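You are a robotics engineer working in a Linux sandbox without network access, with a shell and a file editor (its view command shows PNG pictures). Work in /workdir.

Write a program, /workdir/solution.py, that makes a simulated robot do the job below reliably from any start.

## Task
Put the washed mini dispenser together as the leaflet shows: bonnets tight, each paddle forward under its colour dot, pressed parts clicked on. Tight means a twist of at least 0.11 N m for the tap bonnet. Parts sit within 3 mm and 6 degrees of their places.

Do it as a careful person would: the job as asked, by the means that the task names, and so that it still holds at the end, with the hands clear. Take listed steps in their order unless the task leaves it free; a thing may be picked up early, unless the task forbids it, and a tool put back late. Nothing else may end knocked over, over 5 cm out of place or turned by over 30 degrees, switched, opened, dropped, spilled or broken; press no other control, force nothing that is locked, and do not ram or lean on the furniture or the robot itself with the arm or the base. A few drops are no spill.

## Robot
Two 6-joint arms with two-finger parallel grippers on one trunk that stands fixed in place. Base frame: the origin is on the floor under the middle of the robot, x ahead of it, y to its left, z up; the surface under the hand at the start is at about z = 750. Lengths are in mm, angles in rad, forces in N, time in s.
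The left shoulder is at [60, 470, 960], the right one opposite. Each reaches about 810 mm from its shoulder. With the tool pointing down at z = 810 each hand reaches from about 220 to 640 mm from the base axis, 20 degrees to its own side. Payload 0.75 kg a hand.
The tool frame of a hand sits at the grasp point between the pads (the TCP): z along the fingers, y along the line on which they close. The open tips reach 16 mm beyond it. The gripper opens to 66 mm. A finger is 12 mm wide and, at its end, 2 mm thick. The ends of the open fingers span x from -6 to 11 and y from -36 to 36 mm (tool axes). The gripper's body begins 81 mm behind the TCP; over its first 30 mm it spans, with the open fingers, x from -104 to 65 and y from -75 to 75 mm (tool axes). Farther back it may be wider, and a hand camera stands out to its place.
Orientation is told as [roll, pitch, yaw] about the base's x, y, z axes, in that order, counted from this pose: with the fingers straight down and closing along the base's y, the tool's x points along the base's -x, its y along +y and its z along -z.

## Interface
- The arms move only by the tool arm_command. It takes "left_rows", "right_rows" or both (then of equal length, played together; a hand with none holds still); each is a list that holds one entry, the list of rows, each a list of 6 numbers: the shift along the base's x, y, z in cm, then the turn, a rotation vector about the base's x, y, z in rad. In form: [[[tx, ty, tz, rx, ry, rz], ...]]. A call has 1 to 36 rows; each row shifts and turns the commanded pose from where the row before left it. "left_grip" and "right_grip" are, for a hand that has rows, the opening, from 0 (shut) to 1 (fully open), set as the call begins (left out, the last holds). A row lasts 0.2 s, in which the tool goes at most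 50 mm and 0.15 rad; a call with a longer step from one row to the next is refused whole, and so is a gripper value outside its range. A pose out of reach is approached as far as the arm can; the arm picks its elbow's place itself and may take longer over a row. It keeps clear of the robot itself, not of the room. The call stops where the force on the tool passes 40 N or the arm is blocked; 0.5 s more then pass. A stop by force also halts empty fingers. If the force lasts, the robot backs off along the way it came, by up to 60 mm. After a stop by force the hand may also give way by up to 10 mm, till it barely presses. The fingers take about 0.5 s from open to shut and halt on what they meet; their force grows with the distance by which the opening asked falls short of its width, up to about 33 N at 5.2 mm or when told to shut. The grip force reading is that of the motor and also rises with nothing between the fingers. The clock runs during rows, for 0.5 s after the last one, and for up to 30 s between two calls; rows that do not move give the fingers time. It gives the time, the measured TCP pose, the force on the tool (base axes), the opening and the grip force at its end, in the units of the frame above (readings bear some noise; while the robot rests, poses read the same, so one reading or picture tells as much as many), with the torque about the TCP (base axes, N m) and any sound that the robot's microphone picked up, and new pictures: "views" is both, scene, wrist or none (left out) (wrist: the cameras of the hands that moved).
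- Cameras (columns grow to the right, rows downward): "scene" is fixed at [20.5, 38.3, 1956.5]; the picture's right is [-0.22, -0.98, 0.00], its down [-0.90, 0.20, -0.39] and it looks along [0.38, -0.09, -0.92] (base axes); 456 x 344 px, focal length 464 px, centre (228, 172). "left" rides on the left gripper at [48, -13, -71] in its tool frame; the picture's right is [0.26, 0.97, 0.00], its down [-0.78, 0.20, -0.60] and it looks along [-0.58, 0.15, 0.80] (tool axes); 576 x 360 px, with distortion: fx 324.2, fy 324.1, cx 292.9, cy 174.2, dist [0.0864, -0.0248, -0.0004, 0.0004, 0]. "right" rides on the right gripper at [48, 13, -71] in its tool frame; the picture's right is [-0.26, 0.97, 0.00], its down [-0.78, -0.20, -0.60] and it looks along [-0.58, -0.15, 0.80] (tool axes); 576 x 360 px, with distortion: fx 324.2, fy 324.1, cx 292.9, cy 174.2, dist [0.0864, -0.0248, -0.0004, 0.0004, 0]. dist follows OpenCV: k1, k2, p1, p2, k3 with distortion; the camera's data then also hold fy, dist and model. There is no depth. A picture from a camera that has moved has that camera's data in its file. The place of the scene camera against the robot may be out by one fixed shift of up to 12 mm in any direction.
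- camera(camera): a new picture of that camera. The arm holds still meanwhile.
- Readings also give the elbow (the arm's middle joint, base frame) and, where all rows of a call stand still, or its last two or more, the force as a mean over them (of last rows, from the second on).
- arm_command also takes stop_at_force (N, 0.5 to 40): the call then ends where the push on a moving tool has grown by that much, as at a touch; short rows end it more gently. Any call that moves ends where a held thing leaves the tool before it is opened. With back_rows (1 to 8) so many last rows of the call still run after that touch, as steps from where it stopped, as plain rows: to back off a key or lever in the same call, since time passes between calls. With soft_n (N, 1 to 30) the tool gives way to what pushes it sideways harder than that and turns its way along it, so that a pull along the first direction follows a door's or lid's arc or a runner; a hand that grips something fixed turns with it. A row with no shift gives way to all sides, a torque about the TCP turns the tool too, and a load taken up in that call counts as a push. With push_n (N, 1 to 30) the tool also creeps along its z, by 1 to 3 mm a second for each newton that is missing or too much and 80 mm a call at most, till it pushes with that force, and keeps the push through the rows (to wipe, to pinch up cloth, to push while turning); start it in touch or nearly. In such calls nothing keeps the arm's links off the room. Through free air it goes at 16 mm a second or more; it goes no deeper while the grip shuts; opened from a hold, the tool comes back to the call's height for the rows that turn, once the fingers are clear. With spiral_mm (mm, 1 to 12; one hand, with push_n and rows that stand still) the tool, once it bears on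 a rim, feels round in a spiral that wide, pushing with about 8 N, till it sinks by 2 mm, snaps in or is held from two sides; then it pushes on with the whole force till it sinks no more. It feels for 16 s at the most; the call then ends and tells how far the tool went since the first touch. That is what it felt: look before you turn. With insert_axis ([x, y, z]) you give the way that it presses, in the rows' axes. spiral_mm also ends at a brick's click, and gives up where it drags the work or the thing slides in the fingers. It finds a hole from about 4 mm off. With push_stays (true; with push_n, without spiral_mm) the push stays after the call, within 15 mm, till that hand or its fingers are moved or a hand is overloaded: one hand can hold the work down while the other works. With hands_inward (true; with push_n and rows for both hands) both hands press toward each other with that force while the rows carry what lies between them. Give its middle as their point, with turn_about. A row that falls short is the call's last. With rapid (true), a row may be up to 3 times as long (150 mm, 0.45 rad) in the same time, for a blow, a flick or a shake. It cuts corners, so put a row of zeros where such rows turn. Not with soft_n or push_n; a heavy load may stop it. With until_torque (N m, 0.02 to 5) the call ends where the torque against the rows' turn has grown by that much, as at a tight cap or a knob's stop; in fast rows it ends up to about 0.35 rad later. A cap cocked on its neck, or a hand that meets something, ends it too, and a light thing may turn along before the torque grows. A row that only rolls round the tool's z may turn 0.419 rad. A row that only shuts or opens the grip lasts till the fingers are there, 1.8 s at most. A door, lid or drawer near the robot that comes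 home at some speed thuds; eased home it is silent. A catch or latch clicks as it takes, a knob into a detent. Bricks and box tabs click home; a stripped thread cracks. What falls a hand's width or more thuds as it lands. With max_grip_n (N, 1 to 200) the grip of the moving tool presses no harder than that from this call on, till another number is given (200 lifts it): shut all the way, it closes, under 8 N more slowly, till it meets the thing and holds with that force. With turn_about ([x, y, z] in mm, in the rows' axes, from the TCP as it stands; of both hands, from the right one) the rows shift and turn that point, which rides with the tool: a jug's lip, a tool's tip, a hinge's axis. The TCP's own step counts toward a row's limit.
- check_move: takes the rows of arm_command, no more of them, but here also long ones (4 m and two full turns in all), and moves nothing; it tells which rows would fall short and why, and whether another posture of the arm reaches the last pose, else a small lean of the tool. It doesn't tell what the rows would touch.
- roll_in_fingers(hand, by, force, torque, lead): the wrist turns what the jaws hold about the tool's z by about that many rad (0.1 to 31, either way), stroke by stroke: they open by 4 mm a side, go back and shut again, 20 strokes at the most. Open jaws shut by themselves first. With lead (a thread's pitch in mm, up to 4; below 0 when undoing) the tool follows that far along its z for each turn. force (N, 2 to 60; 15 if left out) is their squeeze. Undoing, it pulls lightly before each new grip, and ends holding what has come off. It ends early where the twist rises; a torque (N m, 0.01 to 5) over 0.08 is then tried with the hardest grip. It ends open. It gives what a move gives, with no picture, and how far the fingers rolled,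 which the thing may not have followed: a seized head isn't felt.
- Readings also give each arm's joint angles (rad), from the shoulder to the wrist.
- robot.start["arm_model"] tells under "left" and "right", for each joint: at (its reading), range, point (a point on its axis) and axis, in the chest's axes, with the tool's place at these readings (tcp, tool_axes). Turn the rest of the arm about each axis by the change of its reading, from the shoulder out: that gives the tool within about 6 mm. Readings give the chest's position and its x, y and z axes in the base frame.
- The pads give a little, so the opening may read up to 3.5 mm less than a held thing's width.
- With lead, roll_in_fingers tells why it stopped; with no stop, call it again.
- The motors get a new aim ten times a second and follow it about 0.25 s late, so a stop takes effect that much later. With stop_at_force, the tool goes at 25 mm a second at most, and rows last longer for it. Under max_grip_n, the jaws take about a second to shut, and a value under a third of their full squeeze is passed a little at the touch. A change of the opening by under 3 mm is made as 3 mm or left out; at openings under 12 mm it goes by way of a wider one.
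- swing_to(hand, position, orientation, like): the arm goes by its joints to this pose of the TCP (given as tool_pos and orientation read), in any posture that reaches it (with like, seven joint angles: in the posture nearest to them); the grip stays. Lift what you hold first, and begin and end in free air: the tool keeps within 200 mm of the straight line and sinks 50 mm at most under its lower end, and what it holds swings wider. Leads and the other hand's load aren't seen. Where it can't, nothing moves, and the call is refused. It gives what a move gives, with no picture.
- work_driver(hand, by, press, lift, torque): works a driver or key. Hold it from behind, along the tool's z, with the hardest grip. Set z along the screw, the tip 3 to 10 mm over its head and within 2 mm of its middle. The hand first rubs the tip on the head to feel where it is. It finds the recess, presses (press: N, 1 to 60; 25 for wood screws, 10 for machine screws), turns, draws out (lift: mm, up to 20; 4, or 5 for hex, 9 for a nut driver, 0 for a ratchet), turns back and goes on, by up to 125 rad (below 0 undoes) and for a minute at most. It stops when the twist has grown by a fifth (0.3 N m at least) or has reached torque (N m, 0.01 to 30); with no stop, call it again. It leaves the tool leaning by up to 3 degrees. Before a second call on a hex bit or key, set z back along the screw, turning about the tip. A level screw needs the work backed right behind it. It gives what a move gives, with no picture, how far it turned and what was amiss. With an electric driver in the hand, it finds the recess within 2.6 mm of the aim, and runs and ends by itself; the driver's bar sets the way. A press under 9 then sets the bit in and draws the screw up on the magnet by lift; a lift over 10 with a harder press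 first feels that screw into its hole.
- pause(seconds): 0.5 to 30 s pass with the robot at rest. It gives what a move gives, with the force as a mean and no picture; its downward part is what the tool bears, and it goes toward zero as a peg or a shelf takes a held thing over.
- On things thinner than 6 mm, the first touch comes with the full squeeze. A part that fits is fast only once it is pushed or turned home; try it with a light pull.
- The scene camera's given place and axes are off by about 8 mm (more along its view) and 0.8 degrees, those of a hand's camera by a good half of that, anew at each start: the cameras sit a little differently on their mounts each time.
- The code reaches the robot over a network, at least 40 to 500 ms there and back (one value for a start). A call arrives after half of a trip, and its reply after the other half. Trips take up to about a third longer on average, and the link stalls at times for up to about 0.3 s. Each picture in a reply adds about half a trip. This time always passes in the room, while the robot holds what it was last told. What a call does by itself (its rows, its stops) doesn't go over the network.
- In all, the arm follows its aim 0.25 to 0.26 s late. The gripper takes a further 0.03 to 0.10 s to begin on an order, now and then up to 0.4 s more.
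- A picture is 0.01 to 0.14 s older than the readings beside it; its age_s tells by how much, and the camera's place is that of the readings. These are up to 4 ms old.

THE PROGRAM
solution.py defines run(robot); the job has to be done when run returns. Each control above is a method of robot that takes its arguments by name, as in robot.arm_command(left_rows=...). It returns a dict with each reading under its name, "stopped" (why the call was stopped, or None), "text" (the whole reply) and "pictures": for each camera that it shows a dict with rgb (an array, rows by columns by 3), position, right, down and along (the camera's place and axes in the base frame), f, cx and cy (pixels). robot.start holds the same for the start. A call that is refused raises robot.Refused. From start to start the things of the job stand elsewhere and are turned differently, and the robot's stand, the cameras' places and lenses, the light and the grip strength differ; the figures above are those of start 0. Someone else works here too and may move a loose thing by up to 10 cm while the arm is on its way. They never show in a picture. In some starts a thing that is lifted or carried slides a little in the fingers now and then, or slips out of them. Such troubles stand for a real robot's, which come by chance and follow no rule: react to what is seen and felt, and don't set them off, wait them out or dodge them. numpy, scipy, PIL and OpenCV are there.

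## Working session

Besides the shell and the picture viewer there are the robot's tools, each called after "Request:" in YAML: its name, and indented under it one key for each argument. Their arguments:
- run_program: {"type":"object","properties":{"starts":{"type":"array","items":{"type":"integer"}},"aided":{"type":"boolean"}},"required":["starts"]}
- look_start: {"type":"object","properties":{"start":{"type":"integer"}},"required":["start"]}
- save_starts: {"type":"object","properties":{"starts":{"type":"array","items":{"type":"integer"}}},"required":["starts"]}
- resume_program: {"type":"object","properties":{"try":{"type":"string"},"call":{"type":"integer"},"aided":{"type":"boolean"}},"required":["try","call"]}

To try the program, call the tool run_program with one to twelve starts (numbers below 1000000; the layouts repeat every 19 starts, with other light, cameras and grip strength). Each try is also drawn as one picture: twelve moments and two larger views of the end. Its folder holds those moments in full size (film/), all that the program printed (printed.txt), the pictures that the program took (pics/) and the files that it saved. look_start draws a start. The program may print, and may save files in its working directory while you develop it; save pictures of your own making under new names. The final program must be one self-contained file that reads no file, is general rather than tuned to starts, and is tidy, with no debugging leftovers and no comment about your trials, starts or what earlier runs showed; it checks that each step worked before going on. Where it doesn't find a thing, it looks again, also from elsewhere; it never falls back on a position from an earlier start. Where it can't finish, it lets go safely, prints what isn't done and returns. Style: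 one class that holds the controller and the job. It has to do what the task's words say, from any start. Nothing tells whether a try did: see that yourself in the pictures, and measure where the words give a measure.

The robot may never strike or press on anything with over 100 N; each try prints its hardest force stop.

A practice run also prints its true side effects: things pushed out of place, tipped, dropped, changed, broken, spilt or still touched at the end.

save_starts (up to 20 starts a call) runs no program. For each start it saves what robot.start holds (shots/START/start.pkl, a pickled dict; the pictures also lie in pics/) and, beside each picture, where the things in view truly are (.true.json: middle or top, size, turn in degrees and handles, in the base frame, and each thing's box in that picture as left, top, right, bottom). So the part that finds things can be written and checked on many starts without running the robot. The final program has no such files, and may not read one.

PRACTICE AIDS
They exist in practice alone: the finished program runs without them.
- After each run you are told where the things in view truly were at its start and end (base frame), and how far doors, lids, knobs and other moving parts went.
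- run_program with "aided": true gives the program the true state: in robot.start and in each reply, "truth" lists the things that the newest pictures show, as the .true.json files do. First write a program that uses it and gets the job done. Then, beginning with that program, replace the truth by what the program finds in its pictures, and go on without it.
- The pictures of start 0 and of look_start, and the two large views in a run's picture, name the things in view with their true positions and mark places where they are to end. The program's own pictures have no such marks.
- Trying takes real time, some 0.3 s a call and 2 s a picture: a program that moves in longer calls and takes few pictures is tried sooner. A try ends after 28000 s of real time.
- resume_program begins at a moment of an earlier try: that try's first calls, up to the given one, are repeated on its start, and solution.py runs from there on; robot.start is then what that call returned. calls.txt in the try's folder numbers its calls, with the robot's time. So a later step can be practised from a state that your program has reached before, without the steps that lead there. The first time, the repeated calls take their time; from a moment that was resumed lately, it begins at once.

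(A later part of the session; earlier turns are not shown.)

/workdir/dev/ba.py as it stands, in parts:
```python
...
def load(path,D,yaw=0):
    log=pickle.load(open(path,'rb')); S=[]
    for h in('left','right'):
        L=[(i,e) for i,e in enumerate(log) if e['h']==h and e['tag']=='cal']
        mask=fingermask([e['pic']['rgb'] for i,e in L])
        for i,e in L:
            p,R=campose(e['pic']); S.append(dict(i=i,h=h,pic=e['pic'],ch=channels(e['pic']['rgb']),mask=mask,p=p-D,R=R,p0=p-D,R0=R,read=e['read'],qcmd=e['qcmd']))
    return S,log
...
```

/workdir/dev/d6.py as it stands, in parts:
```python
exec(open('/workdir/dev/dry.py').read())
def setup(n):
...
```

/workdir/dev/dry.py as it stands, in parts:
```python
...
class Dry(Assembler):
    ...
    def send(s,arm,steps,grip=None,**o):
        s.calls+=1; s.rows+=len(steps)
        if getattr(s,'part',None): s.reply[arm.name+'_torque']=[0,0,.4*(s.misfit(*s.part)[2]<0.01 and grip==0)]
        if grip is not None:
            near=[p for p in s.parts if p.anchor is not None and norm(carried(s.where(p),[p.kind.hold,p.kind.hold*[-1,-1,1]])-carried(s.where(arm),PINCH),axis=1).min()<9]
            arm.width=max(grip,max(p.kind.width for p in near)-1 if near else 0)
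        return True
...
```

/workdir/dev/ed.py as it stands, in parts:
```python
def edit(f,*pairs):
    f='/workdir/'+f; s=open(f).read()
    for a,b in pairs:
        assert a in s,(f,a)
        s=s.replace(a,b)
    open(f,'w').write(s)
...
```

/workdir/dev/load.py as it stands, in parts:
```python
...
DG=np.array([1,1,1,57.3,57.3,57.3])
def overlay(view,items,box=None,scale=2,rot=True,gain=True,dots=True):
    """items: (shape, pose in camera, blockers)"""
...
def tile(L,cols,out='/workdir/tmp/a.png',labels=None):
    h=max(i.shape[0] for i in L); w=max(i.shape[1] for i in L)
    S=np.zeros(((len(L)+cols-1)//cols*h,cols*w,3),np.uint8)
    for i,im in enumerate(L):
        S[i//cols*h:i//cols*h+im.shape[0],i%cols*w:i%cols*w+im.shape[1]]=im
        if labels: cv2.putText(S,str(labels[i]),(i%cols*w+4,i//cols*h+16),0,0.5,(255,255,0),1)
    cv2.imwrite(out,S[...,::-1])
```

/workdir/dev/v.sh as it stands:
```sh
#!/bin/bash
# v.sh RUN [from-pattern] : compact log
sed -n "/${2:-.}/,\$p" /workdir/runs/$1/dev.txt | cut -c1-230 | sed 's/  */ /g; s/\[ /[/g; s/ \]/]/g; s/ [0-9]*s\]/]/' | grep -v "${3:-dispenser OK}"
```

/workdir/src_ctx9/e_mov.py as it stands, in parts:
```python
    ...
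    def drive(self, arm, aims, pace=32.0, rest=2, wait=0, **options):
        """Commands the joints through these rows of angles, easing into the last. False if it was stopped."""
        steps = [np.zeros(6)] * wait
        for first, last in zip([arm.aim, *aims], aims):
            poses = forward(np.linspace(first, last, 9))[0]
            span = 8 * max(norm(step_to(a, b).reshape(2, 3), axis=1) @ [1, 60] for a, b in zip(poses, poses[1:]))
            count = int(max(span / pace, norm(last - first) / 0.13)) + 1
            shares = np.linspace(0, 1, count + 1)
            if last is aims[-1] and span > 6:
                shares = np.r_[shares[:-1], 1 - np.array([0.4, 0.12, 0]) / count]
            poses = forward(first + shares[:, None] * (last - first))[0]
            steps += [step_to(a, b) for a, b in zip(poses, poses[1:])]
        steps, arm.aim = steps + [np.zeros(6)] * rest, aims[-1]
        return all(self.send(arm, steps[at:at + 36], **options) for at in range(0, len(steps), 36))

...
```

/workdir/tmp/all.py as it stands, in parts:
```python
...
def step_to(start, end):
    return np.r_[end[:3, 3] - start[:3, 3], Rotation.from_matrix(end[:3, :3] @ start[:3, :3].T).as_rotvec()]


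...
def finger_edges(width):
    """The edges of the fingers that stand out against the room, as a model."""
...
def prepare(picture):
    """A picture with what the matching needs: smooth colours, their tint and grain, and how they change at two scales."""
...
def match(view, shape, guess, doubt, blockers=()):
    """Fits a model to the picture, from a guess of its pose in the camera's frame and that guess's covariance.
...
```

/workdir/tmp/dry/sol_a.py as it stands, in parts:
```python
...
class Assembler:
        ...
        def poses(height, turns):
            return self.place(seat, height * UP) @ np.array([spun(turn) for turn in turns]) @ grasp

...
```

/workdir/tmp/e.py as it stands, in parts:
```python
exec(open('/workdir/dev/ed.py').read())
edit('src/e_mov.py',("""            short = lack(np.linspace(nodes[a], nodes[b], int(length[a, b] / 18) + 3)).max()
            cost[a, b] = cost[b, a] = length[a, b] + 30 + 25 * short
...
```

Request:
run_program:
  starts: [100,101,102,103,104,105,106,107]
  aided: true

```text
start 100: the program ran to its end; ended at 956 s after 421 calls; force stops 0; side effects: none; picture: runs/032_start100/film.png
truly, at the start (base frame, mm): mini dispenser middle [468.0, -156.0, 870.0], turned -84.0 degrees; bottle collar middle [350.0, 110.0, 778.0], turned -90.0 degrees; tap plunger middle [293.0, -323.0, 780.0], turned -90.0 degrees; tap spring middle [293.0, -373.0, 763.0], turned -90.0 degrees; tap plunger middle [355.0, -323.0, 780.0], turned -90.0 degrees; tap spring middle [355.0, -373.0, 763.0], turned -90.0 degrees; drip pan middle [513.0, -435.0, 766.0], turned -90.0 degrees; drip grille middle [427.0, -435.0, 769.0], turned -90.0 degrees; tank baffle middle [490.0, 100.0, 771.0], turned -90.0 degrees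; bottle spike middle [345.0, 245.0, 773.0], turned -90.0 degrees; air filter middle [455.0, 235.0, 764.0], turned -90.0 degrees; tap bonnet middle [293.0, -429.0, 767.0], turned -90.0 degrees; red paddle middle [325.0, -487.0, 764.0], turned -90.0 degrees; tap bonnet middle [355.0, -429.0, 767.0], turned -90.0 degrees; blue paddle middle [325.0, -547.0, 764.0], turned -90.0 degrees; red hot water paddle middle [754.0, 301.0, 950.0], turned to -0.0 degrees (shut 0.0, open 20.0)
truly, at the end (base frame, mm): mini dispenser middle [468.0, -156.0, 870.0], turned -84.0 degrees; bottle collar middle [510.0, -151.0, 964.0], turned -114.0 degrees; tap plunger middle [383.0, -213.0, 926.0], turned -84.0 degrees; tap plunger middle [372.0, -118.0, 926.0], turned -44.0 degrees; tap spring middle [373.0, -119.0, 923.0], turned 150.0 degrees; drip pan middle [380.0, -166.0, 770.0], turned -84.0 degrees; drip grille middle [379.0, -167.0, 783.0], turned 96.0 degrees; bottle spike middle [510.0, -151.0, 968.0], turned -114.0 degrees; air filter middle [577.0, -220.0, 990.0], turned -155.0 degrees; tap bonnet middle [293.0, -429.0, 767.0], turned -90.0 degrees; red paddle middle [325.0, -487.0, 764.0], turned -90.0 degrees; tap bonnet middle [355.0, -429.0, 767.0], turned -90.0 degrees; blue paddle middle [325.0, -547.0, 764.0], turned -90.0 degrees; leaflet middle [753.0, -513.0, 883.0], turned -101.0 degrees; parts tray middle [405.0, -435.0, 756.0], turned -90.0 degrees; dispenser plug middle [670.0, -775.0, 930.0], turned 180.0 degrees
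truly, parts that move: red hot water paddle turns from 0 (shut) to 20 (open) degrees: -0 at the start, -0 to -0 on the way, -0 at the end; spray bottle trigger turns from 0 (shut) to 20 (open) degrees: -0 at the start, -0 to -0 on the way, -0 at the end; blue cold water paddle turns from 0 (shut) to 20 (open) degrees: -0 at the start, -0 to -0 on the way, -0 at the end
FAILED 9 spring
calls 421 pics 101 real 1413

start 101: the program ran to its end; ended at 1831 s after 656 calls; force stops 1, the hardest at 40 N; side effects: none; picture: runs/032_start101/film.png
truly, at the start (base frame, mm): mini dispenser middle [601.0, -40.0, 870.0], turned -90.0 degrees; bottle collar middle [500.0, 210.0, 778.0], turned -90.0 degrees; tap plunger middle [444.0, -228.0, 780.0], turned -87.0 degrees; tap spring middle [447.0, -278.0, 763.0], turned -87.0 degrees; tap plunger middle [506.0, -224.0, 780.0], turned -87.0 degrees; tap spring middle [557.0, -242.0, 763.0], turned 171.0 degrees; drip pan middle [670.0, -327.0, 766.0], turned -87.0 degrees; drip grille middle [585.0, -332.0, 769.0], turned -87.0 degrees; tank baffle middle [640.0, 200.0, 771.0], turned -90.0 degrees; bottle spike middle [495.0, 345.0, 773.0], turned -90.0 degrees; air filter middle [605.0, 335.0, 764.0], turned -90.0 degrees; tap bonnet middle [450.0, -333.0, 767.0], turned -87.0 degrees; red paddle middle [486.0, -389.0, 764.0], turned -87.0 degrees; tap bonnet middle [512.0, -330.0, 767.0], turned -87.0 degrees; blue paddle middle [489.0, -449.0, 764.0], turned -87.0 degrees
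truly, at the end (base frame, mm): mini dispenser middle [569.0, -60.0, 870.0], turned -90.0 degrees; bottle collar middle [610.0, -61.0, 964.0], turned -1.0 degrees; tap plunger middle [479.0, -108.0, 926.0], turned -7.0 degrees; tap spring middle [480.0, -13.0, 923.0], turned 62.0 degrees; tap plunger middle [479.0, -12.0, 926.0], turned 2.0 degrees; drip pan middle [478.0, -58.0, 770.0], turned -90.0 degrees; drip grille middle [477.0, -58.0, 783.0], turned 90.0 degrees; bottle spike middle [610.0, -61.0, 968.0], turned -156.0 degrees; air filter middle [669.0, -137.0, 990.0], turned -162.0 degrees; tap bonnet middle [478.0, -107.0, 923.0], turned -143.0 degrees; red paddle middle [500.0, -390.0, 764.0], turned -80.0 degrees; tap bonnet middle [479.0, -11.0, 923.0], turned 35.0 degrees; blue paddle middle [490.0, -449.0, 764.0], turned -87.0 degrees; parts tray middle [555.0, 255.0, 756.0], turned -90.0 degrees; parts tray middle [563.0, -333.0, 756.0], turned -87.0 degrees
truly, parts that move: blue cold water paddle turns from 0 (shut) to 20 (open) degrees: -0 at the start, -0 to -0 on the way, -0 at the end; red hot water paddle turns from 0 (shut) to 20 (open) degrees: -0 at the start, -0 to -0 on the way, -0 at the end
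FAILED 12 red paddle
calls 656 pics 146 real 3033

start 102: the program ran to its end; ended at 438 s after 190 calls; force stops 0; side effects: none; picture: runs/032_start102/film.png
truly, at the start (base frame, mm): mini dispenser middle [459.0, -53.0, 870.0], turned -87.0 degrees; bottle collar middle [387.0, 209.0, 778.0], turned -86.0 degrees; tap plunger middle [306.0, -220.0, 780.0], turned -93.0 degrees; tap spring middle [303.0, -270.0, 763.0], turned -93.0 degrees; tap plunger middle [367.0, -223.0, 780.0], turned -93.0 degrees; tap spring middle [365.0, -273.0, 763.0], turned -93.0 degrees; drip pan middle [520.0, -342.0, 766.0], turned -93.0 degrees; drip grille middle [434.0, -338.0, 769.0], turned -93.0 degrees; tank baffle middle [527.0, 207.0, 771.0], turned -86.0 degrees; bottle spike middle [373.0, 343.0, 773.0], turned -86.0 degrees; air filter middle [446.0, 318.0, 764.0], turned 133.0 degrees; tap bonnet middle [301.0, -326.0, 767.0], turned -93.0 degrees; red paddle middle [330.0, -385.0, 764.0], turned -93.0 degrees; tap bonnet middle [363.0, -329.0, 767.0], turned -93.0 degrees; blue paddle middle [327.0, -445.0, 764.0], turned -93.0 degrees; parts tray middle [412.0, -337.0, 756.0], turned -93.0 degrees
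truly, at the end (base frame, mm): mini dispenser middle [459.0, -53.0, 870.0], turned -87.0 degrees; bottle collar middle [289.0, -25.0, 774.0], turned -156.0 degrees; tap plunger middle [306.0, -220.0, 780.0], turned -93.0 degrees; tap spring middle [303.0, -270.0, 763.0], turned -93.0 degrees; tap plunger middle [367.0, -223.0, 780.0], turned -93.0 degrees; drip pan middle [520.0, -342.0, 766.0], turned -93.0 degrees; drip grille middle [434.0, -338.0, 769.0], turned -93.0 degrees; tank baffle middle [500.0, -51.0, 918.0], turned -131.0 degrees; bottle spike middle [373.0, 343.0, 773.0], turned -86.0 degrees; air filter middle [446.0, 318.0, 764.0], turned 133.0 degrees; tap bonnet middle [301.0, -326.0, 767.0], turned -93.0 degrees; red paddle middle [330.0, -385.0, 764.0], turned -93.0 degrees; tap bonnet middle [363.0, -329.0, 767.0], turned -93.0 degrees; blue paddle middle [327.0, -445.0, 764.0], turned -93.0 degrees; parts tray middle [439.0, 257.0, 756.0], turned -86.0 degrees; parts tray middle [412.0, -337.0, 756.0], turned -93.0 degrees
truly, parts that move: blue cold water paddle turns from 0 (shut) to 20 (open) degrees: -0 at the start, -0 to -0 on the way, -0 at the end
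FAILED 1 collar
calls 190 pics 45 real 600

start 103: the program ran to its end; ended at 837 s after 299 calls; force stops 0; side effects: mini is still touched; picture: runs/032_start103/film.png
truly, at the start (base frame, mm): mini dispenser middle [551.0, 10.0, 870.0], turned -90.0 degrees; bottle collar middle [450.0, 260.0, 778.0], turned -90.0 degrees; tap plunger middle [393.0, -173.0, 780.0], turned -90.0 degrees; tap spring middle [393.0, -223.0, 763.0], turned -90.0 degrees; tap plunger middle [455.0, -173.0, 780.0], turned -90.0 degrees; tap spring middle [455.0, -223.0, 763.0], turned -90.0 degrees; drip pan middle [613.0, -285.0, 766.0], turned -90.0 degrees; drip grille middle [527.0, -285.0, 769.0], turned -90.0 degrees; tank baffle middle [622.0, 494.0, 767.0], turned 179.0 degrees; bottle spike middle [445.0, 395.0, 773.0], turned -90.0 degrees; air filter middle [555.0, 385.0, 764.0], turned -90.0 degrees; tap bonnet middle [393.0, -279.0, 767.0], turned -90.0 degrees; red paddle middle [425.0, -337.0, 764.0], turned -90.0 degrees; tap bonnet middle [455.0, -279.0, 767.0], turned -90.0 degrees; blue paddle middle [425.0, -397.0, 764.0], turned -90.0 degrees; parts tray middle [505.0, -285.0, 756.0], turned -90.0 degrees
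truly, at the end (base frame, mm): mini dispenser middle [515.0, 2.0, 870.0], turned -92.0 degrees; bottle collar middle [555.0, 0.0, 964.0], turned -141.0 degrees; tap plunger middle [455.0, -173.0, 780.0], turned -90.0 degrees; drip pan middle [426.0, 5.0, 770.0], turned -92.0 degrees; drip grille middle [354.0, -20.0, 757.0], turned 90.0 degrees; bottle spike middle [555.0, 0.0, 968.0], turned -98.0 degrees; air filter middle [614.0, -78.0, 990.0], turned -18.0 degrees; tap bonnet middle [393.0, -279.0, 767.0], turned -90.0 degrees; red paddle middle [425.0, -337.0, 764.0], turned -90.0 degrees; tap bonnet middle [455.0, -279.0, 767.0], turned -90.0 degrees; blue paddle middle [425.0, -397.0, 764.0], turned -90.0 degrees; parts tray middle [505.0, -285.0, 756.0], turned -90.0 degrees; parts tray middle [505.0, 305.0, 756.0], turned -90.0 degrees
truly, parts that move: red hot water paddle turns from 0 (shut) to 20 (open) degrees: -0 at the start, -0 to -0 on the way, -0 at the end; blue cold water paddle turns from 0 (shut) to 20 (open) degrees: -0 at the start, -0 to -0 on the way, -0 at the end
FAILED 5 grille
calls 299 pics 77 real 1173

start 104: the program ran to its end; ended at 509 s after 195 calls; force stops 0; side effects: mini drip is still touched; picture: runs/032_start104/film.png
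truly, at the start (base frame, mm): mini dispenser middle [464.0, -97.0, 870.0], turned -91.0 degrees; bottle collar middle [349.0, 159.0, 778.0], turned -89.0 degrees; tap plunger middle [301.0, -265.0, 780.0], turned -88.0 degrees; tap plunger middle [363.0, -262.0, 780.0], turned -88.0 degrees; tap spring middle [365.0, -312.0, 763.0], turned -88.0 degrees; drip pan middle [525.0, -368.0, 766.0], turned -88.0 degrees; drip grille middle [439.0, -371.0, 769.0], turned -88.0 degrees; tank baffle middle [535.0, 309.0, 771.0], turned -58.0 degrees; bottle spike middle [342.0, 294.0, 773.0], turned -89.0 degrees; air filter middle [444.0, 279.0, 764.0], turned -177.0 degrees; tap bonnet middle [305.0, -371.0, 767.0], turned -88.0 degrees; red paddle middle [339.0, -427.0, 764.0], turned -88.0 degrees; tap bonnet middle [367.0, -368.0, 767.0], turned -88.0 degrees; blue paddle middle [342.0, -487.0, 764.0], turned -88.0 degrees; parts tray middle [403.0, 206.0, 756.0], turned -89.0 degrees; parts tray middle [417.0, -372.0, 756.0], turned -88.0 degrees
truly, at the end (base frame, mm): mini dispenser middle [464.0, -97.0, 870.0], turned -91.0 degrees; bottle collar middle [506.0, -98.0, 964.0], turned -124.0 degrees; tap plunger middle [301.0, -265.0, 780.0], turned -88.0 degrees; tap plunger middle [363.0, -262.0, 780.0], turned -88.0 degrees; tap spring middle [365.0, -312.0, 763.0], turned -88.0 degrees; drip pan middle [514.0, -303.0, 800.0], turned -88.0 degrees; drip grille middle [439.0, -371.0, 769.0], turned -88.0 degrees; bottle spike middle [506.0, -98.0, 968.0], turned -94.0 degrees; air filter middle [563.0, -175.0, 990.0], turned -162.0 degrees; tap bonnet middle [305.0, -371.0, 767.0], turned -88.0 degrees; red paddle middle [339.0, -427.0, 764.0], turned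 -88.0 degrees; tap bonnet middle [367.0, -368.0, 767.0], turned -88.0 degrees; blue paddle middle [342.0, -487.0, 764.0], turned -88.0 degrees; parts tray middle [417.0, -372.0, 756.0], turned -88.0 degrees; leaflet middle [693.0, -442.0, 883.0], turned -90.0 degrees; parts tray middle [403.0, 206.0, 756.0], turned -89.0 degrees
truly, parts that move: red hot water paddle turns from 0 (shut) to 20 (open) degrees: -0 at the start, -0 to -0 on the way, -0 at the end; blue cold water paddle turns from 0 (shut) to 20 (open) degrees: -0 at the start, -0 to -0 on the way, -0 at the end
Traceback (most recent call last):
  File "solution.py", line 1639, in run
    experiment(j)
    ~~~~~~~~~~^^^
  File "solution.py", line 1658, in experiment
    steps_from(j, 0)
    ~~~~~~~~~~^^^^^^
  File "solution.py", line 1650, in steps_from
    part = j.fit(steps[k], [p for p in j.parts if p.name == steps[k].name and p.number not in j.done.values()])
  File "solution.py", line 1485, in fit
    brought = self.bring(arm, part, seat)
  File "solution.py", line 1326, in bring
    if not (self.travel(arm, joints(28)) and check()):
            ~~~~~~~~~~~^^^^^^^^^^^^^^^^^
  File "solution.py", line 895, in travel
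    return way is not None and self.follow(arm, way[0], pace=np.clip(2.2 * way[1], 12, 32), **options)
                               ~~~~~~~~~~~^^^^^^^^^^^^^^^^^^^^^^^^^^^^^^^^^^^^^^^^^^^^^^^^^^^^^^^^^^^^
  File "solution.py", line 750, in follow
    arrived = self.drive(arm, aims, **options)
  File "solution.py", line 734, in drive
    return all(self.send(arm, steps[at:at + 36], **options) for at in range(0, len(steps), 36))
  File "solution.py", line 734, in <genexpr>
    return all(self.send(arm, steps[at:at + 36], **options) for at in range(0, len(steps), 36))
               ~~~~~~~~~^^^^^^^^^^^^^^^^^^^^^^^^^^^^^^^^^^^
  File "solution.py", line 696, in send
    self.reply = self.robot.arm_command(**options)
                 ~~~~~~~~~~~~~~~~~~~~~~^^^^^^^^^^^
  File "solution.py", line 1582, in g
    t = time.time(); r = f(**kw); s.n += 1; s.note(r)
                         ~^^^^^^
Refused: row 11 steps farther than a row can; nothing moved
calls 194 pics 50 real 685

start 105: the program ran to its end; ended at 431 s after 170 calls; force stops 0; side effects: mini air is still touched; picture: runs/032_start105/film.png
truly, at the start (base frame, mm): mini dispenser middle [459.0, 1.0, 870.0], turned -86.0 degrees; bottle collar middle [350.0, 260.0, 778.0], turned -90.0 degrees; tap plunger middle [291.0, -174.0, 780.0], turned -89.0 degrees; tap spring middle [292.0, -224.0, 763.0], turned -89.0 degrees; tap plunger middle [353.0, -173.0, 780.0], turned -89.0 degrees; tap spring middle [354.0, -223.0, 763.0], turned -89.0 degrees; drip pan middle [513.0, -281.0, 766.0], turned -89.0 degrees; drip grille middle [427.0, -283.0, 769.0], turned -89.0 degrees; tank baffle middle [490.0, 250.0, 771.0], turned -90.0 degrees; bottle spike middle [345.0, 395.0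, 773.0], turned -90.0 degrees; air filter middle [443.0, 373.0, 764.0], turned -27.0 degrees; tap bonnet middle [293.0, -280.0, 767.0], turned -89.0 degrees; red paddle middle [327.0, -338.0, 764.0], turned -89.0 degrees; tap bonnet middle [355.0, -279.0, 767.0], turned -89.0 degrees; blue paddle middle [328.0, -398.0, 764.0], turned -89.0 degrees; parts tray middle [405.0, -284.0, 756.0], turned -89.0 degrees
truly, at the end (base frame, mm): mini dispenser middle [459.0, 1.0, 870.0], turned -86.0 degrees; bottle collar middle [500.0, 4.0, 964.0], turned -77.0 degrees; tap plunger middle [291.0, -174.0, 780.0], turned -89.0 degrees; tap plunger middle [353.0, -173.0, 780.0], turned -89.0 degrees; drip pan middle [513.0, -281.0, 766.0], turned -89.0 degrees; drip grille middle [427.0, -283.0, 769.0], turned -89.0 degrees; bottle spike middle [500.0, 4.0, 968.0], turned -157.0 degrees; air filter middle [443.0, 374.0, 800.0], turned -26.0 degrees; tap bonnet middle [293.0, -280.0, 767.0], turned -89.0 degrees; red paddle middle [327.0, -338.0, 764.0], turned -89.0 degrees; tap bonnet middle [355.0, -279.0, 767.0], turned -89.0 degrees; blue paddle middle [328.0, -398.0, 764.0], turned -89.0 degrees; parts tray middle [405.0, 305.0, 756.0], turned -90.0 degrees; blue cold water paddle middle [750.0, 348.0, 950.0], turned to -0.0 degrees (shut 0.0, open 20.0); drip tray grille middle [782.0, 401.0, 778.0], turned -92.0 degrees; red hot water paddle middle [754.0, 451.0, 950.0], turned to -0.0 degrees (shut 0.0, open 20.0)
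truly, parts that move: blue cold water paddle turns from 0 (shut) to 20 (open) degrees: -0 at the start, -0 to -0 on the way, -0 at the end; red hot water paddle turns from 0 (shut) to 20 (open) degrees: -0 at the start, -0 to -0 on the way, -0 at the end
Traceback (most recent call last):
  File "solution.py", line 1639, in run
    experiment(j)
    ~~~~~~~~~~^^^
  File "solution.py", line 1658, in experiment
    steps_from(j, 0)
    ~~~~~~~~~~^^^^^^
  File "solution.py", line 1650, in steps_from
    part = j.fit(steps[k], [p for p in j.parts if p.name == steps[k].name and p.number not in j.done.values()])
  File "solution.py", line 1480, in fit
    if part.parent is None and plan.merit < -5 and self.relay(part, self.place(seat, seat.stop), plan.merit):
                                                   ~~~~~~~~~~^^^^^^^^^^^^^^^^^^^^^^^^^^^^^^^^^^^^^^^^^^^^^^^
  File "solution.py", line 1271, in relay
    self.free_hand(plan.arm, spot)
    ~~~~~~~~~~~~~~^^^^^^^^^^^^^^^^
  File "solution.py", line 1259, in free_hand
    self.set_down(arm, part, self.spare_spot(part) if spot is None else spot)
    ~~~~~~~~~~~~~^^^^^^^^^^^^^^^^^^^^^^^^^^^^^^^^^^^^^^^^^^^^^^^^^^^^^^^^^^^^
  File "solution.py", line 1221, in set_down
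    if spin is None or not self.travel(arm, self.above(arm, self.tool_for(arm, part, pose @ spin), self.foot(arm, part), 20)):
                           ~~~~~~~~~~~^^^^^^^^^^^^^^^^^^^^^^^^^^^^^^^^^^^^^^^^^^^^^^^^^^^^^^^^^^^^^^^^^^^^^^^^^^^^^^^^^^^^^^^
  File "solution.py", line 895, in travel
    return way is not None and self.follow(arm, way[0], pace=np.clip(2.2 * way[1], 12, 32), **options)
                               ~~~~~~~~~~~^^^^^^^^^^^^^^^^^^^^^^^^^^^^^^^^^^^^^^^^^^^^^^^^^^^^^^^^^^^^
  File "solution.py", line 750, in follow
    arrived = self.drive(arm, aims, **options)
  File "solution.py", line 734, in drive
    return all(self.send(arm, steps[at:at + 36], **options) for at in range(0, len(steps), 36))
  File "solution.py", line 734, in <genexpr>
    return all(self.send(arm, steps[at:at + 36], **options) for at in range(0, len(steps), 36))
               ~~~~~~~~~^^^^^^^^^^^^^^^^^^^^^^^^^^^^^^^^^^^
  File "solution.py", line 696, in send
    self.reply = self.robot.arm_command(**options)
                 ~~~~~~~~~~~~~~~~~~~~~~^^^^^^^^^^^
  File "solution.py", line 1582, in g
    t = time.time(); r = f(**kw); s.n += 1; s.note(r)
                         ~^^^^^^
Refused: row 2 steps farther than a row can; nothing moved
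calls 169 pics 46 real 615

start 106: the program ran to its end; ended at 991 s after 403 calls; force stops 0; side effects: none; picture: runs/032_start106/film.png
truly, at the start (base frame, mm): mini dispenser middle [451.0, -90.0, 870.0], turned -90.0 degrees; bottle collar middle [348.0, 163.0, 778.0], turned -90.0 degrees; tap plunger middle [307.0, -261.0, 780.0], turned -92.0 degrees; tap spring middle [305.0, -310.0, 763.0], turned -92.0 degrees; tap plunger middle [369.0, -262.0, 780.0], turned -92.0 degrees; tap spring middle [367.0, -312.0, 763.0], turned -92.0 degrees; drip pan middle [523.0, -379.0, 766.0], turned -92.0 degrees; drip grille middle [437.0, -377.0, 769.0], turned -92.0 degrees; tank baffle middle [526.0, 277.0, 771.0], turned 0.0 degrees; bottle spike middle [342.0, 298.0, 773.0], turned -90.0 degrees; air filter middle [452.0, 289.0, 764.0], turned -90.0 degrees; tap bonnet middle [303.0, -366.0, 767.0], turned -92.0 degrees; red paddle middle [334.0, -425.0, 764.0], turned -92.0 degrees; tap bonnet middle [365.0, -368.0, 767.0], turned -92.0 degrees; blue paddle middle [332.0, -485.0, 764.0], turned -92.0 degrees; parts tray middle [403.0, 209.0, 756.0], turned -90.0 degrees
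truly, at the end (base frame, mm): mini dispenser middle [449.0, -93.0, 870.0], turned -88.0 degrees; bottle collar middle [490.0, -92.0, 964.0], turned -80.0 degrees; tap plunger middle [307.0, -261.0, 780.0], turned -92.0 degrees; tap spring middle [305.0, -310.0, 763.0], turned -92.0 degrees; tap plunger middle [369.0, -262.0, 780.0], turned -92.0 degrees; tap spring middle [367.0, -312.0, 763.0], turned -92.0 degrees; drip pan middle [359.0, -94.0, 770.0], turned -89.0 degrees; drip grille middle [347.0, -91.0, 789.0], turned 92.0 degrees; bottle spike middle [490.0, -92.0, 968.0], turned -170.0 degrees; air filter middle [551.0, -166.0, 990.0], turned -132.0 degrees; tap bonnet middle [303.0, -366.0, 767.0], turned -92.0 degrees; red paddle middle [334.0, -425.0, 764.0], turned -92.0 degrees; tap bonnet middle [365.0, -368.0, 767.0], turned -92.0 degrees; blue paddle middle [332.0, -485.0, 764.0], turned -92.0 degrees; parts tray middle [415.0, -376.0, 756.0], turned -92.0 degrees; parts tray middle [403.0, 209.0, 756.0], turned -90.0 degrees
truly, parts that move: blue cold water paddle turns from 0 (shut) to 20 (open) degrees: -0 at the start, -0 to -0 on the way, -0 at the end; red hot water paddle turns from 0 (shut) to 20 (open) degrees: -0 at the start, -0 to -0 on the way, -0 at the end
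FAILED 5 grille
calls 403 pics 90 real 1419

start 107: the program ran to its end; ended at 1923 s after 625 calls; force stops 0; side effects: none; picture: runs/032_start107/film.png
truly, at the start (base frame, mm): mini dispenser middle [557.0, -5.0, 870.0], turned -87.0 degrees; bottle collar middle [450.0, 260.0, 778.0], turned -90.0 degrees; tap plunger middle [393.0, -173.0, 780.0], turned -90.0 degrees; tap spring middle [393.0, -223.0, 763.0], turned -90.0 degrees; tap plunger middle [455.0, -173.0, 780.0], turned -90.0 degrees; tap spring middle [455.0, -223.0, 763.0], turned -90.0 degrees; drip pan middle [613.0, -285.0, 766.0], turned -90.0 degrees; drip grille middle [527.0, -285.0, 769.0], turned -90.0 degrees; tank baffle middle [667.0, 331.0, 770.0], turned 59.0 degrees; bottle spike middle [445.0, 395.0, 773.0], turned -90.0 degrees; air filter middle [555.0, 385.0, 764.0], turned -90.0 degrees; tap bonnet middle [393.0, -279.0, 767.0], turned -90.0 degrees; red paddle middle [425.0, -337.0, 764.0], turned -90.0 degrees; tap bonnet middle [455.0, -279.0, 767.0], turned -90.0 degrees; blue paddle middle [425.0, -397.0, 764.0], turned -90.0 degrees; parts tray middle [505.0, -285.0, 756.0], turned -90.0 degrees
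truly, at the end (base frame, mm): mini dispenser middle [551.0, -137.0, 873.0], turned -35.0 degrees; bottle collar middle [574.0, -101.0, 966.0], turned -100.0 degrees; tap plunger middle [539.0, -236.0, 933.0], turned -154.0 degrees; drip pan middle [498.0, -215.0, 777.0], turned -35.0 degrees; drip grille middle [499.0, -214.0, 790.0], turned -35.0 degrees; bottle spike middle [574.0, -101.0, 970.0], turned -100.0 degrees; air filter middle [673.0, -95.0, 990.0], turned -110.0 degrees; tap bonnet middle [460.0, -182.0, 930.0], turned -139.0 degrees; red paddle middle [470.0, -475.0, 764.0], turned -92.0 degrees; tap bonnet middle [539.0, -237.0, 930.0], turned -50.0 degrees; blue paddle middle [467.0, -534.0, 764.0], turned -91.0 degrees; parts tray middle [505.0, 305.0, 756.0], turned -90.0 degrees; parts tray middle [551.0, -426.0, 756.0], turned -91.0 degrees
truly, parts that move: blue cold water paddle turns from 0 (shut) to 20 (open) degrees: -0 at the start, -0 to -0 on the way, -0 at the end; red hot water paddle turns from 0 (shut) to 20 (open) degrees: -0 at the start, -0 to -0 on the way, -0 at the end
FAILED 11 bonnet
calls 625 pics 150 real 3331
```

```bash
cd /workdir; pkill -f "tmp/mem.txt" ; pkill -f "sleep 120"; grep -A12 "^18:1[0-1]" tmp/mem.txt | head -16; grep Mem tmp/mem.txt | awk '{printf "%s ", $3}'; echo; dev/v.sh 032_start102 "STEP 1 " "dispenser OK\|NO None" | cut -c1-200 | head -70
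```

```text
18:11:29
Mem:            3984        1229        2519          13         460        2755
  RSS %CPU CMD
22356  0.2 /process_api --firecracker-init --addr 0.0.0.0:2024 --max-ws-buffer-size 32768 --block-local-connections --lo
419 692 1230 1224 1229 1245 1210 1000 981 1012 1002 954 979 740 701 695 705 709 711 665 685 698 709 701 701 698 711 542 532 343 
[76] STEP 1 collar
[76] plan right collar None
[76] spot collar (-170, 40, 0) 8
[76] plan right collar lean 28 here 1.9 there 3.9 q [0.76 0.6 1.09 0.01 0.96 -0.08]
[76] plan left collar lean 0 here 3.9 there 3.4 q [-1.15 0.88 1.12 0.01 1.12 0.85]
[76] plan right collar None
[76] route 3 3 60 [16.29 20.]
[77] route 1 2 30 [20. 20.]
[79] pic 24 left collar OK share 0.93 n 264 surprise 1.6 step [-0.88 0.37 0.71 -0.14 -0.06 -0.05]
[83] at grasp [0.8 -0.21 -0.05 -0.16 0.1 -0.08]
[84] width 18.8 33.3
[86] pic 25 left collar OK share 0.93 n 94 surprise 0.5 step [0.13 -0.32 0.12 0.01 0.16 -0.21]
[86] spin merit 3.3890705457682064
[86] route 12 4 90 [20. 5.92]
[88] set F [1. -2.3 2.2] w 18.8 q3 1.13 lag [0. 23. 0. 0. -1. 0.] part [-0.42 -0.37 4.41 -0.25 0.07 -0.2] Tz -0.02 <[287.0, -22.0, 779.0] yaw -158.0 tilt 0 z [754.0, 803.0]> 
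[89] set F [-3. 7.5 10.6] w 18.8 q3 1.13 lag [-0. 32. 2. -0. -2. -0.] part [-0.14 -0.97 -0.46 -0.35 0.02 -0.2] Tz 0.02 <[287.0, -22.0, 774.0] yaw -158.0 tilt 0 z [750.0, 798.0]> 
[93] pic 26 left collar OK share 0.89 n 247 surprise 0.3 step [0.57 0.12 -0.41 -0.19 0.05 0.04]
[93] route 10 3 60 [7.61 20.]
[95] plan right collar lean 25 here 2.2 there 3.2 q [0.76 0.64 1.01 -0. 1.06 -0.07]
[95] route 4 3 60 [20. 17.88]
[97] pic 27 right collar OK share 0.80 n 219 surprise 4.1 step [-2.06 -1.03 -2.08 0.33 0.33 0.48]
[101] at grasp [-0.87 -0.25 1.21 -0.15 0.34 0.2]
[102] width 18.8 33.3
[104] pic 28 right collar NO share 0.40 n 160 surprise 1.9 step [-0.07 0.14 -0.74 0.39 0.73 2.42]
[104] pic 28 right collar NO share 0.39 n 157 surprise 1.6 step [0.12 0.21 -0.65 0.33 1.24 2.32]
[104] pic 28 right collar NO share 0.37 n 163 surprise 1.2 step [1.04 0.37 -0.26 0.07 2.38 2.79]
[104] spot collar (-170, 40, 0) 8
[104] spin merit 2.2067344906996436
[104] route 1 2 30 [19.29 13.32]
[106] set F [-0.6 0.1 1.7] w 18.8 q3 1.57 lag [-3. 16. 2. -2. 0. -1.] part [-0.48 0.06 2.33 -0.31 -0.07 -0.4] Tz -0.15 <[287.0, -23.0, 776.0] yaw -158.0 tilt 1 z [751.0, 802.0]> 
[107] set F [-3.1 -4.3 10.1] w 18.8 q3 1.57 lag [-4. 32. 2. 2. -4. -4.] part [-0.02 1.27 0.78 0.14 0.05 -0.48] Tz -0.05 <[287.0, -22.0, 774.0] yaw -158.0 tilt 0 z [750.0, 799.0]> 
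[111] pic 29 right collar OK share 0.80 n 194 surprise 2.1 step [-3.81 -0.9 0.47 0.21 0.22 0.38]
[111] plan right collar lean 25 here 2.2 there 3.2 q [0.76 0.63 1.01 -0. 1.05 -0.07]
[111] route 1 2 30 [12.16 17.43]
[113] pic 30 right collar OK share 0.79 n 216 surprise 3.0 step [0.79 0.52 -0.6 -0.06 0.04 0.06]
[117] at grasp [0.39 -0.44 0.41 -0.1 0.1 0.11]
[118] width 18.8 33.2
[120] pic 31 right collar NO share 0.46 n 180 surprise 3.0 step [-1.18 1.1 0.08 0.16 0.39 1.44]
[120] pic 31 right collar NO share 0.39 n 175 surprise 1.6 step [0.12 1.26 -0.51 0.22 0.84 2.22]
[120] pic 31 right collar NO share 0.37 n 172 surprise 1.2 step [0.83 1.2 0.47 -0.01 3.48 1.7]
[120] spot collar (-170, 40, 0) 8
[120] spin merit 2.218199245207086
[120] route 1 2 30 [19.73 13.18]
[122] set F [-0.5 -0.7 2.9] w 18.8 q3 1.58 lag [-3. 19. -0. 2. -2. -3.] part [0.12 -0.38 3.9 0.14 -0.13 -0.59] Tz -0.15 <[288.0, -23.0, 779.0] yaw -158.0 tilt 0 z [754.0, 804.0]> 
[123] set F [-1.9 -2.4 8.1] w 18.8 q3 1.58 lag [0. 28. 2. -1. -5. -4.] part [-0.1 -0.05 -1.31 0.14 -0.08 -0.34] Tz -0.1 <[288.0, -23.0, 774.0] yaw -157.0 tilt 0 z [750.0, 799.0]> 
[127] pic 32 right collar OK share 0.79 n 196 surprise 1.1 step [-1.57 1.49 -0.65 0.16 0.3 0.54]
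[127] plan right collar lean 25 here 2.2 there 3.2 q [0.76 0.63 1.01 -0. 1.05 -0.07]
[127] route 1 2 30 [12.47 17.28]
[129] pic 33 right collar OK share 0.82 n 219 surprise 0.8 step [0.2 0. 0.17 0.01 -0.01 -0.01]
[132] at grasp [0.44 0.31 -0.04 -0.11 0. 0.59]
[133] width 18.8 32.9
[135] pic 34 right collar NO share 0.49 n 170 surprise 3.0 step [-1.41 0.49 -0.18 0.37 0.56 1.48]
[135] pic 34 right collar NO share 0.36 n 165 surprise 1.8 step [-0.28 0.62 -0.31 0.37 1.95 1.67]
[135] pic 34 right collar NO share 0.44 n 124 surprise 2.2 step [-1.49 0.5 -3.6 0.94 -2.28 0.08]
[135] spot collar (-170, 40, 0) 8
[135] spin merit 2.2248464335925746
[135] route 1 2 30 [20. 13.01]
[137] set F [0.1 2.9 2.1] w 18.8 q3 1.58 lag [-4. 16. -0. 2. 0. -7.] part [-0.72 -0.1 2.31 0.21 -0.06 -0.28] Tz -0.18 <[287.0, -24.0, 777.0] yaw -157.0 tilt 0 z [753.0, 801.0]> 
[138] set F [-2.8 -5.4 9.1] w 18.8 q3 1.58 lag [-3. 30. 4. -2. -10. 2.] part [-0.17 0.28 0.07 0.35 0.19 -0.35] Tz -0.07 <[288.0, -24.0, 774.0] yaw -157.0 tilt 0 z [750.0, 798.0]> 
[142] pic 35 right collar OK share 0.79 n 200 surprise 1.4 step [-2.09 0.94 0.31 0.18 0.26 0.49]
[142] plan right collar lean 25 here 2.2 there 3.2 q [0.76 0.63 1.01 -0. 1.05 -0.07]
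[142] route 1 2 30 [12.78 17.33]
[144] pic 36 right collar OK share 0.81 n 216 surprise 0.8 step [-0.13 0.18 0.11 0.03 0.01 0.01]
[148] at grasp [1. -0.3 0.35 0.1 0.19 -0.12]
[149] width 18.8 32.9
[151] pic 37 right collar NO share 0.38 n 188 surprise 1.8 step [-0.16 0.89 0.71 0.11 0.36 1.83]
[151] pic 37 right collar NO share 0.41 n 154 surprise 2.0 step [-0.87 0.59 -1.88 0.8 -0.19 -1.04]
[151] pic 37 right collar NO share 0.36 n 184 surprise 1.4 step [0.93 1.08 0.64 -0.25 -1.57 3.86]
[151] spot collar (-170, 40, 0) 8
[151] spin merit 2.2094949843573075
```

```bash
cd /workdir && for n in 104 105; do dev/v.sh 032_start$n . "dispenser OK\|NO None" | grep -B12 -m1 Traceback | cut -c1-200; done
```

```text
[181] route 5 3 60 [20. 20.]
[183] pic 46 right pan NO share 0.41 n 304 surprise 2.0 step [-1.29 0.79 -0.16 -0.05 -0.24 -0.02]
[183] route 1 2 30 [20. 20.]
[185] pic 47 right pan OK share 0.99 n 301 surprise 1.7 step [-0.02 -1.49 1.97 -1.45 -0.34 -0.25]
[185] plan right pan lean 0 here 2.6 there 3.6 q [0.96 0.61 1.62 0.04 0.89 -0.56]
[185] route 1 2 30 [20. 20.]
[187] pic 48 right pan OK share 0.83 n 292 surprise 2.3 step [-0.69 0.09 -1.4 -0.31 -0.79 -0.42]
[191] at grasp [-0.24 0.11 0.66 0.1 0.39 -0.02]
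[192] width 2.0 33.6
[194] pic 49 right pan OK share 0.90 n 117 surprise 1.5 step [-0.27 -1.35 -0.03 0.06 -0. 0.28]
[194] spin merit 3.5841761502621234
[194] route 71 5 196 [20. 6.26]
[194] Traceback (most recent call last):
[160] spot filter (-160, -10, 0) 27
[160] plan right filter lean 38 here 1.8 there 2.9 q [0.7 0.61 0.99 -0.12 0.91 0.12]
[160] plan left filter lean 0 here 3.9 there 2.8 q [-1.13 0.9 1.1 0.05 1.16 1.67]
[160] plan right filter None
[160] route 1 2 30 [20. 20.]
[161] route 1 2 30 [20. 20.]
[163] pic 44 left filter OK share 0.96 n 96 surprise 1.2 step [0.29 -0.41 0.43 0.26 0.17 0.13]
[166] at grasp [0.15 -0.63 0.46 -0.06 0.35 0.1]
[167] width 18.3 32.4
[169] pic 45 left filter OK share 0.98 n 92 surprise 0.9 step [0.23 -0.61 -0. 0.5 0.33 0.19]
[169] spin merit 2.8000329831317035
[169] route 28 4 125 [20. 10.13]
[169] Traceback (most recent call last):
```

```bash
cd /workdir && python3 - <<'E'
exec(open('/workdir/dev/ed.py').read())
edit('src/e_mov.py',('''            span = 8 * max(norm(step_to(a, b).reshape(2, 3), axis=1) @ [1, 60] for a, b in zip(poses, poses[1:]))
            count = int(max(span / pace, norm(last - first) / 0.13)) + 1
''','''            shift, turn = 8 * np.max([norm(step_to(a, b).reshape(2, 3), axis=1) for a, b in zip(poses, poses[1:])], axis=0)
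            span = shift + 60 * turn
            count = int(max(span / pace, max(turn, norm(last - first)) / 0.135)) + 1
'''))
edit('dev/dry.py',("        s.calls+=1; s.rows+=len(steps)\n","        s.calls+=1; s.rows+=len(steps); a=np.array(steps); assert norm(a[:,:3],axis=1).max()<50 and norm(a[:,3:],axis=1).max()<.15\n"))
E
python3 dev/s3.py 032_start102 25,27,28,29 2; dev/v.sh 032_start102 . "NO None\|route" | head -60 | cut -c1-150
```

```text
[0] pic 0 right fingers OK share 0.93 n 229 surprise 2.8 step [-1.93 0.46 -4.99 -0.47 -0.99 0.62]
[0] pic 1 left fingers OK share 1.00 n 206 surprise 1.3 step [1.28 -0.06 0.31 -0.09 -0.56 -0.18]
[3] pic 2 right dispenser OK share 0.88 n 197 surprise 1.8 step [2.55 3.42 5.58 -1.82 0.91 0.3]
[5] pic 3 right dispenser OK share 0.98 n 287 surprise 3.2 step [5.49 -3.32 1.95 0.69 0.21 -0.07]
[7] pic 4 right dispenser OK share 0.89 n 368 surprise 2.3 step [1.22 2.17 0.43 -0.06 0.03 0.08]
[9] pic 5 right dispenser OK share 0.89 n 328 surprise 2.4 step [1.3 0.22 1.16 0.02 -0.04 -0.]
[11] pic 6 right dispenser OK share 0.86 n 358 surprise 4.2 step [-0.58 -3.19 0.49 0.12 -0.05 0.1]
[13] pic 7 right pan OK share 0.94 n 332 surprise 1.4 step [0.35 -0.45 2.23 -1.13 -0.74 0.01]
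[13] pic 7 right grille OK share 0.85 n 228 surprise 0.7 step [-0. -0.63 0.86 0.33 -0.28 -0.22]
[15] pic 8 right plunger OK share 1.00 n 50 surprise 0.8 step [0.02 -0.39 0.69 -1.22 -0.07 -0.05]
[15] pic 8 right plunger OK share 0.82 n 55 surprise 0.8 step [0.02 -0.36 0.53 -1.46 0.3 0.23]
[15] pic 8 right spring OK share 1.00 n 31 surprise 0.7 step [0.01 -0.37 0.57 -1.03 -0.54 -0.39]
[15] pic 8 right spring OK share 0.79 n 28 surprise 0.2 step [-0.13 -0.08 0.34 -0.11 0.15 0.12]
[15] pic 8 right bonnet OK share 1.00 n 96 surprise 0.9 step [-0.01 -0.86 1.17 -0.66 -0.17 -0.12]
[15] pic 8 right bonnet OK share 0.97 n 93 surprise 0.5 step [0. -0.51 0.64 0.12 -0.12 -0.1]
[17] pic 9 right pan OK share 0.89 n 249 surprise 1.8 step [1.57 0. -0.79 -0.1 0.56 -0.01]
[17] pic 9 right grille OK share 0.88 n 175 surprise 2.4 step [0.17 -0.39 0.13 0.9 0.41 0.3]
[17] pic 9 right bonnet OK share 0.79 n 84 surprise 3.6 step [-1.92 -1.75 0.02 -0.19 0.08 -0.49]
[17] pic 9 right red paddle OK share 0.93 n 101 surprise 0.5 step [-0. -0.23 0.33 0. -0.78 -0.58]
[17] pic 9 right blue paddle OK share 0.92 n 106 surprise 0.3 step [0. -0.03 0.02 0.49 0.2 0.15]
[20] pic 10 left dispenser OK share 0.97 n 264 surprise 1.2 step [-2.04 10.4 12.72 -0.95 0.36 -0.28]
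[22] pic 11 left dispenser OK share 0.93 n 319 surprise 2.3 step [-4.29 2.04 -0.48 -0.3 -0.38 -0.22]
[24] pic 12 left dispenser OK share 0.93 n 299 surprise 1.3 step [0.5 -0.13 -0.56 -0.06 0.07 -0.11]
[26] pic 13 left collar OK share 0.96 n 437 surprise 0.5 step [-0.04 -0.43 0.7 0.15 0.27 0.21]
[26] pic 13 left filter OK share 1.00 n 63 surprise 0.4 step [0.03 -0.18 0.3 -0.1 0.49 0.35]
[28] pic 14 left collar OK share 0.89 n 369 surprise 3.0 step [0.38 -2.24 1.04 0.19 0.13 0.13]
[28] pic 14 left filter OK share 0.91 n 44 surprise 0.7 step [-0.3 0.14 -0.31 -0.03 -0.02 -0.03]
[28] pic 14 left baffle OK share 0.95 n 93 surprise 1.4 step [-0.06 -0.83 2.28 0.24 0.33 0.25]
[28] pic 14 left spike OK share 0.91 n 108 surprise 0.2 step [0.05 0.2 0.08 -0.26 0.23 0.17]
[29] bearings True
[29] CHECKPOINT surveyed 29
[29] beyond -27.758694581611053
[29] CHECKPOINT near 29
[29] STEP 0 baffle
[29] plan right baffle None
[29] spot baffle (-175, 40, 0) 9
[29] plan right baffle lean 25 here 2.2 there 3.5 q [0.77 0.65 1.05 -0. 1.01 -0.07]
[29] plan left baffle lean 0 here 4.0 there 3.4 q [-1.16 0.85 1.13 0.01 1.14 0.84]
[29] plan right baffle None
[31] pic 15 left baffle OK share 0.86 n 243 surprise 1.0 step [0.86 -0.95 -0.64 0.16 -0.03 -0.03]
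[34] at grasp [0.99 -0.03 -0.32 -0.08 0.1 -0.1]
[35] width 16.5 32.8
[37] pic 16 left baffle OK share 0.83 n 206 surprise 0.6 step [-0.14 -0. 0.36 0.41 -0.21 -0.4]
[37] spin merit 3.399793768304383
[39] set F [-1. 2.3 2.5] w 16.5 q3 1.16 lag [0. 21. -3. 0. -2. 0.] part [-0.76 1.26 2.76 0.22 0.28 0.3] Tz 0.03 <[281.0, -20.0, 773.0] yaw -172.0 tilt
[40] set F [-0.2 0.6 9.4] w 16.5 q3 1.16 lag [2. 28. 2. -2. 0. -0.] part [-0.4 -1.06 -2.06 -0.16 -0.01 0.15] Tz 0.03 <[282.0, -21.0, 767.0] yaw -172.0
[44] pic 17 left baffle OK share 0.90 n 246 surprise 0.8 step [0.8 -0.42 -0.08 1.36 0.13 0.13]
[45] plan right baffle lean 25 here 2.2 there 3.5 q [0.77 0.65 1.05 -0. 1.01 -0.07]
[47] pic 18 right baffle OK share 0.76 n 235 surprise 2.3 step [-0.02 -1.76 -1.22 0.28 -0.15 -0.26]
[51] at grasp [0.66 -0.6 -1.64 0.4 0.25 0.42]
[52] width 16.5 33.3
[54] pic 19 right baffle NO share 0.76 n 208 surprise 6.3 step [-2.91 0.94 1.62 -0.03 -0.74 -0.93]
[54] pic 19 right baffle OK share 0.77 n 208 surprise 4.8 step [-2.93 0.93 1.64 0.02 0.15 -1.45]
[54] pic 19 right baffle OK share 0.76 n 209 surprise 3.1 step [-2.94 0.93 1.65 0.06 0.56 -1.7]
[54] spin merit 3.6007085277751
[56] pic 20 right dispenser OK share 0.95 n 38 surprise 3.2 step [-2.03 1.38 1.29 -0.4 -0.03 -0.08]
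[56] pic 20 right baffle OK share 0.78 n 208 surprise 3.0 step [-0.37 0.16 -0.04 -0.01 -0.22 -0.57]
[56] pic 20 right baffle OK share 0.80 n 209 surprise 0.9 step [-0.41 0.19 -0.04 0.01 -0.08 -0.88]
[56] pic 20 right baffle OK share 0.81 n 208 surprise 0.3 step [-0.41 0.19 -0.05 0.01 -0.05 -0.95]
[56] seen F [0.5 0.1 3.6] w 16.5 q3 1.06 lag [1. 18. 5. -3. 3. 3.] part [-0.67 0.94 36.16 -1.61 -0.64 0.05] Tz -0.02 <[498.0, -51.0, 955.0] yaw -131.0
```

View /workdir/tmp/a.png

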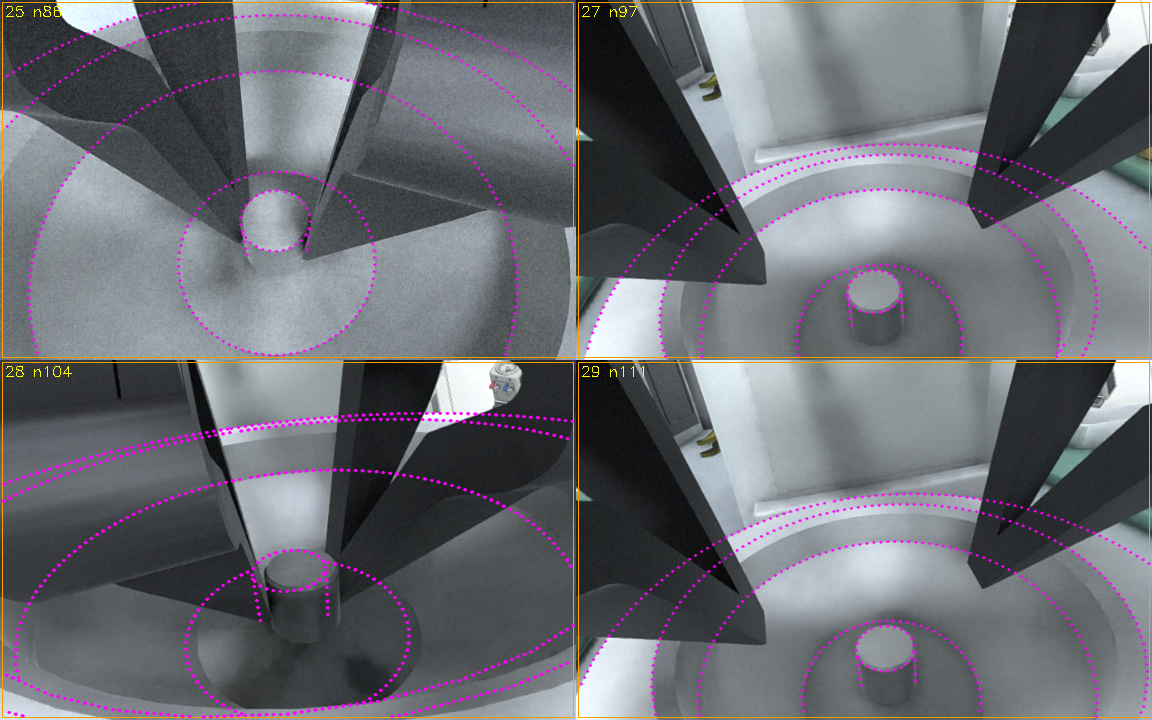

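```bash
cd /workdir && cat > dev/s4.py <<'E'
# s4.py RUN idx,.. : finger edges drawn
exec(open('/workdir/dev/load.py').read())
log=pickle.load(open(f'/workdir/runs/{sys.argv[1]}/log.pkl','rb')); P=log['pics']
L=[];idx=[int(a) for a in sys.argv[2].split(',')]
for i in idx:
    p=P[i]; v=prepare(p['pic']); T=inv(p['cam'])@p['tool']
    f=match(v,finger_edges(p['width']),T,np.diag(np.r_[3,3,3,.01,.01,.01]**2))
    print(i,p['width'],inv(T)[:3,3],f and (f.share,f.step*DG))
    v.rgb=255*(v.rgb/255)**0.6
    L.append(overlay(v,[(finger_edges(p['width']),T,())],scale=1.3))
tile(L,2,labels=idx)
E
python3 dev/s4.py 032_start102 0,2,3,27,28,7
```

```text
0 66.0 [ 44.75  11.98 -67.16] (np.float64(0.9342105263157895), array([ 0.03, -0.02,  0.05, -0.07, -0.15, -0.  ]))
2 66.0 [ 44.73  11.98 -67.2 ] (np.float64(0.9849246231155779), array([-2.66, -1.78,  7.07,  0.07,  0.93, -0.76]))
3 66.0 [ 44.67  12.01 -67.34] (np.float64(0.9798994974874372), array([-2.66, -1.81,  7.05,  0.14,  0.83, -0.77]))
27 65.5 [ 44.84  12.23 -67.49] (np.float64(1.0), array([-2.52, -1.76,  6.59,  0.06,  0.86, -0.76]))
28 18.8 [ 44.84  12.23 -67.49] (np.float64(0.9176470588235294), array([-2.42, -1.62,  6.4 , -0.2 ,  0.17, -0.6 ]))
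7 66.0 [ 44.76  12.08 -67.44] (np.float64(0.9035087719298246), array([ 0.  ,  0.01, -0.2 ,  0.02, -0.24, -0.05]))
```

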